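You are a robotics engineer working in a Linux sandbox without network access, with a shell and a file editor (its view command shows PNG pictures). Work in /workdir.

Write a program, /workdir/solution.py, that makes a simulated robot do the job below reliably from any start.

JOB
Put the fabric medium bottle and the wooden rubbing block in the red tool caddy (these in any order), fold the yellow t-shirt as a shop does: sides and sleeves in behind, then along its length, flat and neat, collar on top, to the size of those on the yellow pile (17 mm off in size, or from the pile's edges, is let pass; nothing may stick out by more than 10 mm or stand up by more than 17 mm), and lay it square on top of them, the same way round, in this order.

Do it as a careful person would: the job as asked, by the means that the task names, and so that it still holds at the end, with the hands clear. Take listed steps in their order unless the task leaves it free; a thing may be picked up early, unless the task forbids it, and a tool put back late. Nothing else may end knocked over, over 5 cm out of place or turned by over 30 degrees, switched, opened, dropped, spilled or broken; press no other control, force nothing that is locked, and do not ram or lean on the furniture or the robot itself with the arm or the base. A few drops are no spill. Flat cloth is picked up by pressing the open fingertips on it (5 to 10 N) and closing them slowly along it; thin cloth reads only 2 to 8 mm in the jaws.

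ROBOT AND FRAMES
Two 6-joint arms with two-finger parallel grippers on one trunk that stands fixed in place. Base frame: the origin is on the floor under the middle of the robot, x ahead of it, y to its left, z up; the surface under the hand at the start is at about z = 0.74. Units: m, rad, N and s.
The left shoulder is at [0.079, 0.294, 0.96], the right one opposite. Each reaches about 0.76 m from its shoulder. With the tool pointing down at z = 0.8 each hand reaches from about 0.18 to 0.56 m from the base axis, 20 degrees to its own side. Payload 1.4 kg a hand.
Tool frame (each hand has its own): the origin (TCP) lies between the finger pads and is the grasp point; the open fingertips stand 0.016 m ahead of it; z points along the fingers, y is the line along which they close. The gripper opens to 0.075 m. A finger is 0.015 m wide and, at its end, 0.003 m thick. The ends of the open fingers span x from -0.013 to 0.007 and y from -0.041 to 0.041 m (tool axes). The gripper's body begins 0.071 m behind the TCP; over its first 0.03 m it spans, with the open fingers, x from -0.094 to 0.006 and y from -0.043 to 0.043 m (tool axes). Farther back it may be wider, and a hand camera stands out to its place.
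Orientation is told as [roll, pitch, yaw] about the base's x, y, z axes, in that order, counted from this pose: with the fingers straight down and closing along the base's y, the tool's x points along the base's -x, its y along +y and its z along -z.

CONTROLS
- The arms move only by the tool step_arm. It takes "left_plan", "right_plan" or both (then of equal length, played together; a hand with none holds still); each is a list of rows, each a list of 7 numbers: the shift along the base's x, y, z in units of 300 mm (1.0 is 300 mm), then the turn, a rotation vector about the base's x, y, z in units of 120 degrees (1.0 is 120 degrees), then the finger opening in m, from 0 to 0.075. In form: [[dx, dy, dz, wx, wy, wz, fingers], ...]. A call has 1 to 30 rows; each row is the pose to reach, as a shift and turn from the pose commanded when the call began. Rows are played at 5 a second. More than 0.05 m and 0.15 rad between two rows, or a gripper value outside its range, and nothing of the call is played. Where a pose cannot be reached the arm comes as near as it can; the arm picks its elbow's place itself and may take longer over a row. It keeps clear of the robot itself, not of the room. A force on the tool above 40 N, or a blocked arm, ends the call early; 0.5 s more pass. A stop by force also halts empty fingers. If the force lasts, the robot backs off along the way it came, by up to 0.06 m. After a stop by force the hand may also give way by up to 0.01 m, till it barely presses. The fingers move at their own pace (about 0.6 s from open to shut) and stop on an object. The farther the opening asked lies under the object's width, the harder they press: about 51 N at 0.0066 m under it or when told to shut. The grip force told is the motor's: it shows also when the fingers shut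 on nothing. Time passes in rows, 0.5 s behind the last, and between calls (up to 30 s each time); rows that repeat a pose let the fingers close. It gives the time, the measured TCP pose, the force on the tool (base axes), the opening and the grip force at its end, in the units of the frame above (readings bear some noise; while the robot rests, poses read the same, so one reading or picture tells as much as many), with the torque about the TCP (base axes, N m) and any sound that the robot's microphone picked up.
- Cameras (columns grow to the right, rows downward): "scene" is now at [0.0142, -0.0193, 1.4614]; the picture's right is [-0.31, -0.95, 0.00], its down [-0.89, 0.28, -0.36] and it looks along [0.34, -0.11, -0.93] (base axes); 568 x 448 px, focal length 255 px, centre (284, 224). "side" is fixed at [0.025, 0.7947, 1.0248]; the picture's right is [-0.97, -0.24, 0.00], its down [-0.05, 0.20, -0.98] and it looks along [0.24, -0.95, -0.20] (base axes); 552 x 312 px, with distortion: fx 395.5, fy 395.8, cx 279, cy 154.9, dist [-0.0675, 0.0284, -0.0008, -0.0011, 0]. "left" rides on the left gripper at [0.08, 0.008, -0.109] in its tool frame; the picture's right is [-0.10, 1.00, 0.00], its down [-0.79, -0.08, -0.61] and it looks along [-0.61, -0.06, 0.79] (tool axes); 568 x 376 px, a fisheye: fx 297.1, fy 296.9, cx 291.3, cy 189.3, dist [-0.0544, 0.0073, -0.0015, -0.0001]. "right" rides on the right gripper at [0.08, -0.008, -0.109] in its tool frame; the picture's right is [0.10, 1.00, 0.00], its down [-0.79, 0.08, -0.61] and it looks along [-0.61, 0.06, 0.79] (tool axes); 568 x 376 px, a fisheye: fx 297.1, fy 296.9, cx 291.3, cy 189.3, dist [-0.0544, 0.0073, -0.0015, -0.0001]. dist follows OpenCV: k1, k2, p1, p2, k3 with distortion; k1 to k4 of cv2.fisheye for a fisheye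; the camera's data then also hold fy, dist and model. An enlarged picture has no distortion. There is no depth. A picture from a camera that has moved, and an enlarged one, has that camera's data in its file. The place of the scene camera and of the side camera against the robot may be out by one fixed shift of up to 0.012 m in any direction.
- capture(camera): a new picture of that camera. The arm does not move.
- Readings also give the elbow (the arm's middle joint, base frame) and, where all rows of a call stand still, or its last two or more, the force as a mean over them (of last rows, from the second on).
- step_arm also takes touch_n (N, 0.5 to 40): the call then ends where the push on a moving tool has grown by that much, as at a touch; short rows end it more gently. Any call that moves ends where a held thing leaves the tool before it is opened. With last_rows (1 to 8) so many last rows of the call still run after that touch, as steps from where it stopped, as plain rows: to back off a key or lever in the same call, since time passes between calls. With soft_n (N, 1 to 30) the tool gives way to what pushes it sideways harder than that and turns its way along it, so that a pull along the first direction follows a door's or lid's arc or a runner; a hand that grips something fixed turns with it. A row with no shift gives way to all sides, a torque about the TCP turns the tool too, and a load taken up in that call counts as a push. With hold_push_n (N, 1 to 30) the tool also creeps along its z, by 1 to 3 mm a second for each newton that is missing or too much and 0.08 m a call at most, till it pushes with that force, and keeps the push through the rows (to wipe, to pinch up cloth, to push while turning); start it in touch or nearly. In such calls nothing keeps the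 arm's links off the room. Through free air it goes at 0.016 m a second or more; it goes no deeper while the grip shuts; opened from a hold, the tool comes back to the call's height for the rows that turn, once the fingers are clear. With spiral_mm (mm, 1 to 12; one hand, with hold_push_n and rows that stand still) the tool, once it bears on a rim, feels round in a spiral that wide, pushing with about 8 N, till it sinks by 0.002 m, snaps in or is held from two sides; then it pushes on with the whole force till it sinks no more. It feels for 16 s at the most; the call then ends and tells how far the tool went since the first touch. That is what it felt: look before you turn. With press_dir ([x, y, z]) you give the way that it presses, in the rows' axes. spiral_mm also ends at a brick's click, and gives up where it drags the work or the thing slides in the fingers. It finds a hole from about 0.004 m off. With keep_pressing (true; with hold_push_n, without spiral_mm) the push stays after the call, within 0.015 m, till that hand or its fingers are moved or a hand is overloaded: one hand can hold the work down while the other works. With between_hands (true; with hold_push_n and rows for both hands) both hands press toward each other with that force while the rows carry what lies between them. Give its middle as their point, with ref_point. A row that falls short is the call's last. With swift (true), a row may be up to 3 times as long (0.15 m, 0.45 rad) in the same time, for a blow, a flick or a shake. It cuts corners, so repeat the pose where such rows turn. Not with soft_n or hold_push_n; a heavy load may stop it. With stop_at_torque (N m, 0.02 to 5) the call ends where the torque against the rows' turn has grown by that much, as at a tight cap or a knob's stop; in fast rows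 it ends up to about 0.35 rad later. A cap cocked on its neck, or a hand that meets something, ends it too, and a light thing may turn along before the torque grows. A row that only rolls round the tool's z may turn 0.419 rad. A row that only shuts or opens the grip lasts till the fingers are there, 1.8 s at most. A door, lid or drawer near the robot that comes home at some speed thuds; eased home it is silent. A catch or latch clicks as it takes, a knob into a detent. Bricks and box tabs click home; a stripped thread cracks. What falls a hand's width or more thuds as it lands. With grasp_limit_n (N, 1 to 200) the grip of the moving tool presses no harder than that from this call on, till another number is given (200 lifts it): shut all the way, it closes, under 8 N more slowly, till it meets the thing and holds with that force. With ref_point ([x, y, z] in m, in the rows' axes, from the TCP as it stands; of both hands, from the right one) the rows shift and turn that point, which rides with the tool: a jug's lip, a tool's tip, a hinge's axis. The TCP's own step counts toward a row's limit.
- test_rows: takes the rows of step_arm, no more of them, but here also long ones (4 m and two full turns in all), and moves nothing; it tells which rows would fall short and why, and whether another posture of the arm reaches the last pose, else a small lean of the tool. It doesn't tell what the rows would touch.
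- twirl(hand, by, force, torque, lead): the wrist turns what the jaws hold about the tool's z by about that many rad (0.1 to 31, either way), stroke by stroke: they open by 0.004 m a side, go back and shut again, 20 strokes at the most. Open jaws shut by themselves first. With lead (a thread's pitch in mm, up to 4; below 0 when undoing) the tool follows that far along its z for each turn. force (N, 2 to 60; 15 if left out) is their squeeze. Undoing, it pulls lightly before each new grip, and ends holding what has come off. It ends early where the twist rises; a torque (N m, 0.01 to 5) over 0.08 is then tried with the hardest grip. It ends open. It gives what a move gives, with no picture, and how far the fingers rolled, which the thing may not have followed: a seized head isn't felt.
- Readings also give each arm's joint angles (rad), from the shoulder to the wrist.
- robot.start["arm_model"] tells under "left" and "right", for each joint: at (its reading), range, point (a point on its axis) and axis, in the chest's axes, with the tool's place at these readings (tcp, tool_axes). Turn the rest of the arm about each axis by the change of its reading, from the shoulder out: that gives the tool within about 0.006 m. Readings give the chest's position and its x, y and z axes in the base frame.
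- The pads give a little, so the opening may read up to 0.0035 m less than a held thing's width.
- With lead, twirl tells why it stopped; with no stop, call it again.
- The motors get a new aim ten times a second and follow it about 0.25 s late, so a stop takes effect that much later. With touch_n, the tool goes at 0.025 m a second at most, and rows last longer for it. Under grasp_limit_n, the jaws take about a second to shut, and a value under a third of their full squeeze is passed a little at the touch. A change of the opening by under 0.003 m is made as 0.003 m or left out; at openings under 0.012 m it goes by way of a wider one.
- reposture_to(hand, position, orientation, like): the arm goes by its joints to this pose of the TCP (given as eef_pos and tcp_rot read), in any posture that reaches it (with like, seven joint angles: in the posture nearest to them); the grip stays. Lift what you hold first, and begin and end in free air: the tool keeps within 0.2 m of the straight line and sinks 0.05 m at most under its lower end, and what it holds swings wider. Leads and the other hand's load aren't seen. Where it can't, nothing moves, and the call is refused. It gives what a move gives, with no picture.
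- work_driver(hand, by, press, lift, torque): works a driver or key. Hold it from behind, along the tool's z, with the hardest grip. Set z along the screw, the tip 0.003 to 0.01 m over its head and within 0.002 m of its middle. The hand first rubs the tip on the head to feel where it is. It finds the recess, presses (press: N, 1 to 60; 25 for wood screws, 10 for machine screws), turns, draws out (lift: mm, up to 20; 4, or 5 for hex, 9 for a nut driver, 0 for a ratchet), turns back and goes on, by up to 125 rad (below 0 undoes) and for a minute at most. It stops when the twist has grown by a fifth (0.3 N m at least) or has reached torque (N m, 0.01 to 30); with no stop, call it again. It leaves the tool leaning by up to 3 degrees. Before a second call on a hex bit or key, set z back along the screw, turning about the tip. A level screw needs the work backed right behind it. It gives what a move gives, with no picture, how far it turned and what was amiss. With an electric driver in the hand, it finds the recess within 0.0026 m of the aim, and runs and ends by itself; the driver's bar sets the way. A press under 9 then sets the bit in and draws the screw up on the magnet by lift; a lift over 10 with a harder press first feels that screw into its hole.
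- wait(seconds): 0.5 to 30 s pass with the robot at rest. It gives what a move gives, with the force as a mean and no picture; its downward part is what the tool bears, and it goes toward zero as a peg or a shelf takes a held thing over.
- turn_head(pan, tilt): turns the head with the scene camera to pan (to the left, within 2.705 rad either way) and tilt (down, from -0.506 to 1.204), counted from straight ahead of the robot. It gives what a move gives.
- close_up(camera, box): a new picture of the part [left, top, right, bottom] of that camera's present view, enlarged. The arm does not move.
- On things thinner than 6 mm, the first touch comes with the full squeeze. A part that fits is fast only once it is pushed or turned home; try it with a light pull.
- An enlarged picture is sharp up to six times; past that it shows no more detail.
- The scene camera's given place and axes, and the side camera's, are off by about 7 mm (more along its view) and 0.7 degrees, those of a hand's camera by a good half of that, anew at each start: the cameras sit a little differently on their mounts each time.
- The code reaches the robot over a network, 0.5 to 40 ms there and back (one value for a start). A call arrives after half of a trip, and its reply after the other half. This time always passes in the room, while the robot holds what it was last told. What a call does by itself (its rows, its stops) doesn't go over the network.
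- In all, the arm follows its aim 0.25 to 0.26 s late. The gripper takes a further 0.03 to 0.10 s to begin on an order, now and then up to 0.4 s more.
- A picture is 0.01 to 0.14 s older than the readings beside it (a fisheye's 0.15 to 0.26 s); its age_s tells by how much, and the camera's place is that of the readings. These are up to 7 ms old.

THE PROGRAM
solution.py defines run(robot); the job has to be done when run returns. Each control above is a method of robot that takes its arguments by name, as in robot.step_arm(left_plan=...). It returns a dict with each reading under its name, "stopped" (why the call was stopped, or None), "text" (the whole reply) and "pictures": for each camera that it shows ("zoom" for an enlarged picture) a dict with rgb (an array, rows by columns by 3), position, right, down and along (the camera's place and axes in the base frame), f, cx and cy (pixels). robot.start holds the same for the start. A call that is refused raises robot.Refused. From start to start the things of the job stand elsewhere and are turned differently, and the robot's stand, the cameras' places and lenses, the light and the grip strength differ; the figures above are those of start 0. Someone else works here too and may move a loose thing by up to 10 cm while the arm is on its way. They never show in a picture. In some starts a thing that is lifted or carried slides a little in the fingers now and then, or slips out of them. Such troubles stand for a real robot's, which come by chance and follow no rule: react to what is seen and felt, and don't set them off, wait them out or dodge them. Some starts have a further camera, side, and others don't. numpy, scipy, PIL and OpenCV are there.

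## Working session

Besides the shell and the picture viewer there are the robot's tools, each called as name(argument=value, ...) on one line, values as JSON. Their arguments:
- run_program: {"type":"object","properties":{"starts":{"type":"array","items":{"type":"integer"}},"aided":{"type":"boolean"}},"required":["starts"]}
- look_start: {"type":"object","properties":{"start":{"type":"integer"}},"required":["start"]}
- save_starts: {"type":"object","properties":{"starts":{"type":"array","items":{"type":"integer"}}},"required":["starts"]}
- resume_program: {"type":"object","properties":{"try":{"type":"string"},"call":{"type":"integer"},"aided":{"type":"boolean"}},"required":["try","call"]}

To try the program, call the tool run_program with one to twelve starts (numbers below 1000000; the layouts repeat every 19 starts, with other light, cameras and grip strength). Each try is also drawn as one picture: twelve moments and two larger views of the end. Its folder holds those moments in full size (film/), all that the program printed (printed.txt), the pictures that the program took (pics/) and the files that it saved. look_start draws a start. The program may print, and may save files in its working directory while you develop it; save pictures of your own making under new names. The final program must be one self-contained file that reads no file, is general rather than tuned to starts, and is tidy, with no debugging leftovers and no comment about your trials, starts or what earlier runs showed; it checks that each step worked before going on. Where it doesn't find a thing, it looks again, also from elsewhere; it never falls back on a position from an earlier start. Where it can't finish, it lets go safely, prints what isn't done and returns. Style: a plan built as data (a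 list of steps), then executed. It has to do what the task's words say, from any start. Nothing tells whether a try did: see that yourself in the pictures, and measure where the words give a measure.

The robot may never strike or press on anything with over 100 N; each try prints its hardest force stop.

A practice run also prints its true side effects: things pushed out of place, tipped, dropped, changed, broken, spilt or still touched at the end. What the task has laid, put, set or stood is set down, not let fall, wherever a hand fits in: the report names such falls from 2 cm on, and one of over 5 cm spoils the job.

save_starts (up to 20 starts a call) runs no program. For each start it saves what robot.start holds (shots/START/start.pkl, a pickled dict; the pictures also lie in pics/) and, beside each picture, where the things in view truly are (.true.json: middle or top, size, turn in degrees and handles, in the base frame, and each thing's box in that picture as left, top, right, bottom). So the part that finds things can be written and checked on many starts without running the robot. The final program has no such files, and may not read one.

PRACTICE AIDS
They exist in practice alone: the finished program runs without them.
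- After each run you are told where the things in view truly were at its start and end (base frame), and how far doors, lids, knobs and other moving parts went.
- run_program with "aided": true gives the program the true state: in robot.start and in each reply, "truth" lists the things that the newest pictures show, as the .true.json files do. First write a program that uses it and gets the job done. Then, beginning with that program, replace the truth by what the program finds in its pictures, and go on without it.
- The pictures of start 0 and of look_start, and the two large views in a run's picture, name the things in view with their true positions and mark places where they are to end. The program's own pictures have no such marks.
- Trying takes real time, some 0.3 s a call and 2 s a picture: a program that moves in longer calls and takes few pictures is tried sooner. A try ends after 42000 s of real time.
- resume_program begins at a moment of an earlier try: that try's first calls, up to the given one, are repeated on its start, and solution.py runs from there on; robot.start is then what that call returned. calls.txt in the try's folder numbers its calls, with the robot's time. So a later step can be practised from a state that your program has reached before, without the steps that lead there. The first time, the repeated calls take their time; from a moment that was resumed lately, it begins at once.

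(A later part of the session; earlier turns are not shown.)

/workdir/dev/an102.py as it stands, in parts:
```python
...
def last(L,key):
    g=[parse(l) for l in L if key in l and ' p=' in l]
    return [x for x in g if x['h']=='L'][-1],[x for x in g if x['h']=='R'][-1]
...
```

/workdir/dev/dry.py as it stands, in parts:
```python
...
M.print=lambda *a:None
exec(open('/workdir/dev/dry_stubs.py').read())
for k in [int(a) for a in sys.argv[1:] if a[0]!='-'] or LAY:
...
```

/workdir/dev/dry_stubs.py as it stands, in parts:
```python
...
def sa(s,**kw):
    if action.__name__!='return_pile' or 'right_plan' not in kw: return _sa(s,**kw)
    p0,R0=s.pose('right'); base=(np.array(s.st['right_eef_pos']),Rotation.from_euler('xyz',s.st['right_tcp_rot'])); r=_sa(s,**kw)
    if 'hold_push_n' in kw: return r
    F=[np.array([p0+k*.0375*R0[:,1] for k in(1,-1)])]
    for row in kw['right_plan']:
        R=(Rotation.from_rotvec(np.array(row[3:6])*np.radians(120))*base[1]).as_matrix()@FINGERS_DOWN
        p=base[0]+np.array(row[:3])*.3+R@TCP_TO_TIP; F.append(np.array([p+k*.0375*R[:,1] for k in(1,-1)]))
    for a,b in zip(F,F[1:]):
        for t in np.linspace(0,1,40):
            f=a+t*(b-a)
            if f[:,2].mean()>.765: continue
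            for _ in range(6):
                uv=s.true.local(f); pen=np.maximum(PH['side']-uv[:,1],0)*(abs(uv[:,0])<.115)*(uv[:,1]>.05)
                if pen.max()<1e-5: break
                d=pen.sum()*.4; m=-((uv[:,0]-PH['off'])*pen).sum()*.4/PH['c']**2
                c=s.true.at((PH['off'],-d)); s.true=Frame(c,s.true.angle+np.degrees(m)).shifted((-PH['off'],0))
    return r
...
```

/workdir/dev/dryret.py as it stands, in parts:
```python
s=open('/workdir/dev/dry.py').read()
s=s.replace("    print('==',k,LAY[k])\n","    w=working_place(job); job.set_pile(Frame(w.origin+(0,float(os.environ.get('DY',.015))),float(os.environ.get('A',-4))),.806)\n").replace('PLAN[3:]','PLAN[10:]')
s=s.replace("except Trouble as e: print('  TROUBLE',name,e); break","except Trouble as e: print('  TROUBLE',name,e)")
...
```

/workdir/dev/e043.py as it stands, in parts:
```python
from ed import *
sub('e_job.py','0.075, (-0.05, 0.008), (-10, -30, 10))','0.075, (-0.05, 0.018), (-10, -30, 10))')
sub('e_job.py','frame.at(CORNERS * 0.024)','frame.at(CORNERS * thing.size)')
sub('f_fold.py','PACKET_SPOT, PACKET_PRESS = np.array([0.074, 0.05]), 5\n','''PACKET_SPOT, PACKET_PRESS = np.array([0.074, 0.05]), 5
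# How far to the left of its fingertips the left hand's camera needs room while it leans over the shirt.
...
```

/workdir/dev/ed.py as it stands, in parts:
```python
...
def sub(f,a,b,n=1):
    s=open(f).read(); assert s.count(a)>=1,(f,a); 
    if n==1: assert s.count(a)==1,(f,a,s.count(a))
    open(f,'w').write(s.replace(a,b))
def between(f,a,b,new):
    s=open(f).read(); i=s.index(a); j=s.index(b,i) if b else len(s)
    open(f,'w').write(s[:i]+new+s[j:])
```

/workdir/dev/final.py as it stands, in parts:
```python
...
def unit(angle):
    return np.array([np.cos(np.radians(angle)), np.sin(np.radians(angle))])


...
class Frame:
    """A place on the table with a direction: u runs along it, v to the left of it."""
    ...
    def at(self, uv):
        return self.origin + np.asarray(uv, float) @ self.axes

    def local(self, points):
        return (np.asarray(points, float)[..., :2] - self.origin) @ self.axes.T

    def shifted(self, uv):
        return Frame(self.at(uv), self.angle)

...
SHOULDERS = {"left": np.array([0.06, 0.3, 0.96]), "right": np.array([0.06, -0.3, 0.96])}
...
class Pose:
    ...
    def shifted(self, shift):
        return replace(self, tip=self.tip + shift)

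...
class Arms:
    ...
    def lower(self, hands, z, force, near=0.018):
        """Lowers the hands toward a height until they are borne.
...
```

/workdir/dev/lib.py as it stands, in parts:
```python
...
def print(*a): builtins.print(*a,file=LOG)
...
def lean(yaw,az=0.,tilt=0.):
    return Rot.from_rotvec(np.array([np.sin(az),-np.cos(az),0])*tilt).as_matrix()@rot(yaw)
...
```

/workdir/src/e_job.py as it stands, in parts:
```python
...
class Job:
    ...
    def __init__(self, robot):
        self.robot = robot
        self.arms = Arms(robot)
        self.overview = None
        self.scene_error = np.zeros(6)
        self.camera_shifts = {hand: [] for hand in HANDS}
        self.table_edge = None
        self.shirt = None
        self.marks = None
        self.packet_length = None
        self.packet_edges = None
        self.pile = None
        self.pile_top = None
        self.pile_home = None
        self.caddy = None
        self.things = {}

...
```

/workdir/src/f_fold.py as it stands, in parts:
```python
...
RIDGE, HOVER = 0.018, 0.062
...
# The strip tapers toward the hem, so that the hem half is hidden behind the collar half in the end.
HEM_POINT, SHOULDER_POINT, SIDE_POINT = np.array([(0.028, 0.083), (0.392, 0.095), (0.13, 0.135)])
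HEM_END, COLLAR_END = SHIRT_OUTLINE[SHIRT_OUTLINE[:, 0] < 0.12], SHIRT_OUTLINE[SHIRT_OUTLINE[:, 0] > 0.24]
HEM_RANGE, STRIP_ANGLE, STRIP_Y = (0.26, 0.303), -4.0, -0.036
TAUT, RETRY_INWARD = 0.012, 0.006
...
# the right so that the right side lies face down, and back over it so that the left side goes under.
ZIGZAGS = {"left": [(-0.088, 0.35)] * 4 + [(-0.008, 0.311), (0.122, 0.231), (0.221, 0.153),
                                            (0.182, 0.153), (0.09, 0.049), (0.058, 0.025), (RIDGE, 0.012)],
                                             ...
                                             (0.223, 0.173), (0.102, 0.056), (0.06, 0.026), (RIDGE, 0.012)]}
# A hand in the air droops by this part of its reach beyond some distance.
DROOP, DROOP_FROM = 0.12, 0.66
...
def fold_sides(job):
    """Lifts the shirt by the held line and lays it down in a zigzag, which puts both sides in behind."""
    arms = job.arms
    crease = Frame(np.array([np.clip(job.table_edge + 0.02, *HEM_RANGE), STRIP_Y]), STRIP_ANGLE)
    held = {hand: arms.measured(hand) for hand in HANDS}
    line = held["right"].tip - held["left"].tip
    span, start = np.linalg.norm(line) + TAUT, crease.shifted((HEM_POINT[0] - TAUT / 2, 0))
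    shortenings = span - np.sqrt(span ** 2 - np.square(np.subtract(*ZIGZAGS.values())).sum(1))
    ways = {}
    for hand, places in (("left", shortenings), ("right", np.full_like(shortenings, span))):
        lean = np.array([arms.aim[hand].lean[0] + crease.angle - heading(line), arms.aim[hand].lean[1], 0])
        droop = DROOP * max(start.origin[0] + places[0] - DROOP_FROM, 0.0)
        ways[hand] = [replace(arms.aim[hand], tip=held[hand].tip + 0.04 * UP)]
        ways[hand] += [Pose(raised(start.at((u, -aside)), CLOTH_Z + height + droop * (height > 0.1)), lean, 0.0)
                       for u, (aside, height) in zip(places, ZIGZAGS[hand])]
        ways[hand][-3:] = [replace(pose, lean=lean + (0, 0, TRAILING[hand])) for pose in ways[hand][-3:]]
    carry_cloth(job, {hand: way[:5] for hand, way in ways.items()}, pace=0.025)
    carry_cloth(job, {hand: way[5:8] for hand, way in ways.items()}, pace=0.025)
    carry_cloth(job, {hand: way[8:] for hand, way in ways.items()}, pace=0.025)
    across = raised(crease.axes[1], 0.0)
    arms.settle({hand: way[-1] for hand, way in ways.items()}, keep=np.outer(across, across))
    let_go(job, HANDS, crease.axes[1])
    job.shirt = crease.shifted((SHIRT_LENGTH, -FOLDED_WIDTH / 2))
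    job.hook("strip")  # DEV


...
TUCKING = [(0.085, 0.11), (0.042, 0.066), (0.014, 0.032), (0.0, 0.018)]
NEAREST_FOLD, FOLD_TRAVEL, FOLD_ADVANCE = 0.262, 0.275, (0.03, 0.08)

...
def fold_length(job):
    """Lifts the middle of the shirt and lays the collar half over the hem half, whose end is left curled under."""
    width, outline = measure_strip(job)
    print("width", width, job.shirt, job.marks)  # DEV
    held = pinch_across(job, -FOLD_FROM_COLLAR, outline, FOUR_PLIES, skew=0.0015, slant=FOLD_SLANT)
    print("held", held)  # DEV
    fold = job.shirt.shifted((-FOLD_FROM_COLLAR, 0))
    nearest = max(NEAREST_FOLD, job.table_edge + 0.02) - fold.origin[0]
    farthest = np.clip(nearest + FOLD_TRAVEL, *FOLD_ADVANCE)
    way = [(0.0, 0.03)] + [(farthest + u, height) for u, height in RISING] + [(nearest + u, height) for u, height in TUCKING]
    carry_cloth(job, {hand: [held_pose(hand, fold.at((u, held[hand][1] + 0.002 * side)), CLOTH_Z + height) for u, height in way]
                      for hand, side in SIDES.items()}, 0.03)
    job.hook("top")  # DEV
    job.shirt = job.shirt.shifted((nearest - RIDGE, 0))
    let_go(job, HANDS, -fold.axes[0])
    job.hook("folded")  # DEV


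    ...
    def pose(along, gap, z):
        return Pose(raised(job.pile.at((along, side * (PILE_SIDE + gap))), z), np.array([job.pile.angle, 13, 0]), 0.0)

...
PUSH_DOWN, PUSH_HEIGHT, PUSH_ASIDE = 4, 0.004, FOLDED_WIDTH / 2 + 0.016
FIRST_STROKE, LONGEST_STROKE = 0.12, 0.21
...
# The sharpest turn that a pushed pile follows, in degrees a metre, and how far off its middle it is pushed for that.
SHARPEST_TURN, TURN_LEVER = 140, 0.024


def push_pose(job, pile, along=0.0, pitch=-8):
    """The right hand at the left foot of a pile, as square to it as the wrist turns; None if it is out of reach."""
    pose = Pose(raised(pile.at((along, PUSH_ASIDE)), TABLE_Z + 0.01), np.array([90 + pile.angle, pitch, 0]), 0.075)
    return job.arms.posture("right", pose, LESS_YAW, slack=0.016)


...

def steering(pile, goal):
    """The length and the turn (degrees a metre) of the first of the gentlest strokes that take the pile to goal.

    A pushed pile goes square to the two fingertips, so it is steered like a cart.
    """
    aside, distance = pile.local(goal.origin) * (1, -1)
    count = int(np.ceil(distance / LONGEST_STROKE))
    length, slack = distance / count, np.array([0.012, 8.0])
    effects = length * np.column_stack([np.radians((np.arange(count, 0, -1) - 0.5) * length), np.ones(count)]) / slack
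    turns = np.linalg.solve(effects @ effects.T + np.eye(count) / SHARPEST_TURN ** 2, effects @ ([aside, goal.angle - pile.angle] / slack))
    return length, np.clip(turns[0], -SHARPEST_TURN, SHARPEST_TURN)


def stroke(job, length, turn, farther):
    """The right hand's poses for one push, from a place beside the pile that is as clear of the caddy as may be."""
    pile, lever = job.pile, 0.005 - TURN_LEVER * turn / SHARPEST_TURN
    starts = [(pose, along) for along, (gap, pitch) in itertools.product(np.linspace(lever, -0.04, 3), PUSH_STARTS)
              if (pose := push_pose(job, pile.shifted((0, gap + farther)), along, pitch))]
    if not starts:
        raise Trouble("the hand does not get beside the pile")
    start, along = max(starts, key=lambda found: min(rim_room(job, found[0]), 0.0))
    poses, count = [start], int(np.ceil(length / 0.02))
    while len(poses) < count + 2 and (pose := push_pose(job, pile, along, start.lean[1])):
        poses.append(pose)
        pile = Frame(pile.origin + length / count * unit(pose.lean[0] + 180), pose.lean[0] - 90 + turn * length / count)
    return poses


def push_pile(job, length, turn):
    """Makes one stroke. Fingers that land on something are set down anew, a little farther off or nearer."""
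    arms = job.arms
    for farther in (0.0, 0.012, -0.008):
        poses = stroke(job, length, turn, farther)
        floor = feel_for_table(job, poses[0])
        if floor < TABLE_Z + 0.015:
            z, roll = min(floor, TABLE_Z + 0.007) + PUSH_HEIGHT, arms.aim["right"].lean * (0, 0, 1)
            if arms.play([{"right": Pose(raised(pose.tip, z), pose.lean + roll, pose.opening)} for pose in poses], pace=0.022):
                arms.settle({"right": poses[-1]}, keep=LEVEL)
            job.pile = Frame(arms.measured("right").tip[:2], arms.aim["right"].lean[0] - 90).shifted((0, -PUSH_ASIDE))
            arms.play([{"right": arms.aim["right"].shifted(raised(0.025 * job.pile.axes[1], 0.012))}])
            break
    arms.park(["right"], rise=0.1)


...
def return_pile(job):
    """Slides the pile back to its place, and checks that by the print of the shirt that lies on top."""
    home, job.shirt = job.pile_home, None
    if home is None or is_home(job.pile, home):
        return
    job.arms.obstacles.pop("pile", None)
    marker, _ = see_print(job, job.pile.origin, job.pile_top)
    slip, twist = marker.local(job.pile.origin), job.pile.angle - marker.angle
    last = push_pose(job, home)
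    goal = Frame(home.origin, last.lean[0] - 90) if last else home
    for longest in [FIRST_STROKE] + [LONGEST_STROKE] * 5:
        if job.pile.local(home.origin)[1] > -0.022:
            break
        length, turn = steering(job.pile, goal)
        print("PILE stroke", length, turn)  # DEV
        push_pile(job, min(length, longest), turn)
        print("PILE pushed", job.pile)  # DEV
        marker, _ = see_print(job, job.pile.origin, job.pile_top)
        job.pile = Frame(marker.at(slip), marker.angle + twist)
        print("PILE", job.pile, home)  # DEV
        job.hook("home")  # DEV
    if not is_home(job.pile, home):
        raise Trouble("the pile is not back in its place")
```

```bash
cd /workdir; cat > dev/e044.py <<'E'
from ed import *
F='f_fold.py'
sub(F,'(0.028, 0.083), (0.392','(0.028, 0.085), (0.392')
sub(F,'(0.26, 0.303), -4.0, -0.036','(0.26, 0.303), -4.8, -0.032')
between(F,'ZIGZAGS = {','# A hand in the air droops','''ZIGZAGS = {"left": [(-0.07, 0.35)] * 4 + [(0.014, 0.311), (0.144, 0.231), (0.231, 0.163),
                                           (0.192, 0.163), (0.095, 0.052), (0.06, 0.026), (RIDGE, 0.012)],
           "right": [(-0.052, 0.357)] * 4 + [(0.033, 0.318), (0.166, 0.238), (0.263, 0.174),
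                                             (0.224, 0.174), (0.103, 0.056), (0.06, 0.026), (RIDGE, 0.012)]}
# A hem that is laid right at the table's edge comes out wider, unless the hand goes this much lower.
EDGE_DIP = 0.008
''')
sub(F,'''        droop = DROOP * max(start.origin[0] + places[0] - DROOP_FROM, 0.0)
''','''        lift = DROOP * max(start.origin[0] + places[0] - DROOP_FROM, 0.0)
        lift -= EDGE_DIP * (hand == "left" and crease.origin[0] < job.table_edge + 0.013)
''')
sub(F,'height + droop * (height > 0.1)','height + lift * (height > 0.1)')
sub(F,'NEAREST_FOLD, FOLD_TRAVEL, FOLD_ADVANCE = 0.262, 0.275, (0.03, 0.08)','NEAREST_FOLD, FARTHEST_FOLD, FOLD_ADVANCE = 0.262, 0.595, 0.072')
sub(F,'farthest = np.clip(nearest + FOLD_TRAVEL, *FOLD_ADVANCE)','farthest = min(FARTHEST_FOLD - fold.origin[0], FOLD_ADVANCE)')
sub(F,'''SHARPEST_TURN, TURN_LEVER = 140, 0.024
''','''SHARPEST_TURN, TURN_LEVER = 140, 0.024
# How far the right wrist turns the hand's yaw past the heading of its arm.
WRIST_TURN = 120
''')
sub(F,'np.array([90 + pile.angle, pitch, 0]), 0.075)','np.array([job.square_yaw + pile.angle, pitch, 0]), 0.075)')
between(F,'def steering(','def stroke(','''def steering(job, goal):
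    """The length and the turn (degrees a metre) of the first of the gentlest strokes that take the pile to goal.

    A pushed pile goes square to the two fingertips, so it is steered like a cart, as far as the wrist turns.
    """
    distance = job.pile.origin[1] - goal.origin[1]
    count = min(int(np.ceil(distance / LONGEST_STROKE)), 4)
    turns = np.array(list(itertools.product(np.linspace(-1, 1, 15), repeat=count)))
    x, angle, step = job.pile.origin[0], job.pile.angle, distance / count / 8
    for k in range(8 * count):
        reach = x + 1j * (job.pile.origin[1] - (k + 1) * step + PUSH_ASIDE) - complex(*SHOULDERS["right"][:2])
        angle = np.minimum(angle + SHARPEST_TURN * turns[:, k // 8] * step, np.angle(reach, deg=True) + WRIST_TURN - job.square_yaw)
        x = x + step * np.tan(np.radians(angle))
    costs = np.square((x - goal.origin[0]) / 0.008) + np.square((angle - goal.angle) / 10) + np.square(turns).sum(1)
    return -job.pile.local(goal.origin)[1] / count, SHARPEST_TURN * turns[costs.argmin(), 0]


''')
sub(F,'''        pile = Frame(pile.origin + length / count * unit(pose.lean[0] + 180), pose.lean[0] - 90 + turn * length / count)
''','''        pile = Frame(pile.origin, pose.lean[0] - job.square_yaw).shifted((0, -length / count))
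        pile = Frame(pile.origin, pile.angle + turn * length / count)
''')
sub(F,'''arms.aim["right"].lean[0] - 90).shifted((0, -PUSH_ASIDE))''','''arms.aim["right"].lean[0] - job.square_yaw).shifted((0, -PUSH_ASIDE))''')
sub(F,'''    last = push_pose(job, home)
    goal = Frame(home.origin, last.lean[0] - 90) if last else home
''','')
sub(F,'steering(job.pile, goal)','steering(job, home)')
sub(F,'''        job.pile = Frame(marker.at(slip), marker.angle + twist)
''','''        job.square_yaw = np.clip(job.square_yaw + 0.8 * (job.pile.angle - marker.angle - twist), 82, 100)
        job.pile = Frame(marker.at(slip), marker.angle + twist)
''')
sub(F,'print("PILE", job.pile, home)','print("PILE", job.pile, home, job.square_yaw)')
sub('e_job.py','''        self.pile_home = None
''','''        self.pile_home = None
        self.square_yaw = 92.0  # The yaw at which the right hand pushes the pile's side squarely.
''')
E
cd src && PYTHONPATH=/workdir/dev python3 ../dev/e044.py && cd .. && sh dev/build.sh; sed -i 's/PLAN\[10:\]/PLAN[11:]/' dev/dryret.py; python3 - <<'E'
import sys; sys.path.insert(0,'/workdir/dev')
from ed import *
f='/workdir/dev/dry_stubs.py'
sub(f,"p0,R0=s.pose('right'); base","Z=Rotation.from_euler('z',-float(os.environ.get('SK',3)),degrees=True).as_matrix(); p0,R0=s.pose('right'); R0=Z@R0; base")
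sub(f,"F.append(np.array([p+k*.0375*R[:,1] for k in(1,-1)]))","F.append(np.array([p+k*.0375*(Z@R)[:,1] for k in(1,-1)]))")
E
for sk in 3 8; do echo SK $sk; SK=$sk timeout 280 python3 dev/dryret.py | cut -c1-40 | paste - - - ; done
```

```text
SK 3
0 miss [ 1. -2.] -3 t 57 {'slackL': 0.17	1 miss [ 8. -1.] 12 t 59 {'slackL': 0.17	2 miss [18.  4.] -8 t 78 {'slackL': 0.17
3 miss [ 3. -3.] -14 t 57 {'slackL': 0.1	4 miss [-1. -2.] 11 t 59 {'slackL': 0.17	5 miss [ 5. -3.] 8 t 58 {'slackL': 0.17,
6 miss [ 2. -1.] 6 t 58 {'slackL': 0.17,	7 miss [10.  1.] 10 t 60 {'slackL': 0.17	8 miss [13.  3.] -8 t 59 {'slackL': 0.17
9 miss [-1. 15.] 2 t 63 {'slackL': 0.17,	10 miss [ 1. -2.] 5 t 57 {'slackL': 0.17	11 miss [12. -2.] -7 t 58 {'slackL': 0.1
12 miss [ 7. -3.] -7 t 57 {'slackL': 0.1	13 miss [9. 7.] 9 t 63 {'slackL': 0.17, 	14 miss [ 5. -1.] 7 t 80 {'slackL': 0.17
15 miss [ 9. -2.] 16 t 58 {'slackL': 0.1	16 miss [ 4. -1.] 3 t 58 {'slackL': 0.17	17 miss [15. -5.] -10 t 57 {'slackL': 0.
18 miss [ 2. -1.] 6 t 57 {'slackL': 0.17	98 miss [3. 5.] -11 t 82 {'slackL': 0.17	99 miss [-6. -1.] 7 t 82 {'slackL': 0.17
SK 8
0 miss [-0. -3.] -1 t 58 {'slackL': 0.17	1 miss [ 6. -4.] 13 t 60 {'slackL': 0.17	2 miss [-17.  -2.] -15 t 79 {'slackL': 0
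3 miss [14. -7.] -12 t 58 {'slackL': 0.1	4 miss [ 2. -6.] 22 t 60 {'slackL': 0.17	5 miss [13. -5.] 10 t 59 {'slackL': 0.17
6 miss [ 6. -4.] 13 t 59 {'slackL': 0.17	7 miss [-5. -1.] 6 t 62 {'slackL': 0.17,	8 miss [5. 5.] -11 t 61 {'slackL': 0.17,
9 miss [-39. -14.] -2 t 63 {'slackL': 0.	10 miss [ 9. -5.] 13 t 58 {'slackL': 0.1	11 miss [5. 4.] -12 t 61 {'slackL': 0.17
12 miss [13. -6.] -5 t 57 {'slackL': 0.1	13 miss [-32. -17.] 2 t 62 {'slackL': 0.	14 miss [-25.  -8.] 6 t 61 {'slackL': 0.
15 miss [11.  3.] 13 t 61 {'slackL': 0.1	16 miss [ 8. -4.] 10 t 59 {'slackL': 0.1	17 miss [21. -8.] -7 t 58 {'slackL': 0.1
18 miss [ 2. -6.] 18 t 59 {'slackL': 0.1	98 miss [-41.  -4.] -10 t 62 {'slackL': 	  TROUBLE slide the pile back to its pla
99 miss [-58.  -7.] 0 t 81 {'slackL': 0.		
```

```bash
cd /workdir; ls; ls dev | tr '\n' ' ' | head -c 3000; echo; wc -l src/*.py; cat dev/build.sh
```

```text
__pycache__
dev
main.py
pics
runs
shots
solution.py
src
start0
__pycache__ an1.py an10.py an100.py an101.py an102.py an103.py an104.py an105.py an106.py an107.py an11.py an12.py an13.py an14.py an15.py an16.py an17.py an2.py an20.py an21.py an22.py an23.py an24.py an25.py an3.py an30.py an31.py an32.py an33.py an4.py an40.py an41.py an42.py an43.py an44.py an45.py an5.py an50.py an51.py an52.py an6.py an60.py an61.py an62.py an63.py an64.py an7.py an70.py an71.py an72.py an73.py an74.py an75.py an76.py an8.py an80.py an9.py an90.py an91.py an92.py an93.py an94.py an95.py an96.py an97.py an98.py an99.py build.sh cal.pkl cam.py dry.py dry_stubs.py dryret.py e039.py e040.py e041.py e042.py e043.py e044.py ed.py errs.pkl fin.py final.py grid.py grips.py harness.py hk.py kin.py kin0.py kv.py lg.sh lib.py m_a.png m_b.png main_018.py main_021.py mock.py mont.py om.py pk.py rt.py see.py sheet.py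 shots.py sol019.py sol025.py sol027.py sol028.py sol031.py sol032.py sol034.py sol035.py sol036.py sol037.py sol038.py sol039.py sol040.py sol041.py sol042.py src_021 src_026 src_027 src_031 src_033 src_034 src_035 src_036 src_037 src_038 src_039 src_040 src_041 src_042 src_043 src_old t.png t1.png t_print.py tr.py un.py zo.py 
  112 src/a_head.py
  201 src/b_view.py
  112 src/c_find.py
  298 src/d_arms.py
  297 src/e_job.py
  671 src/f_fold.py
   47 src/g_run.py
 1738 total
#!/bin/sh
cd /workdir && cat src/[a-z]_*.py > main.py && grep -v '# DEV$' main.py > dev/final.py && python3 -c "import main" && (cd dev && python3 -c "import final")
```

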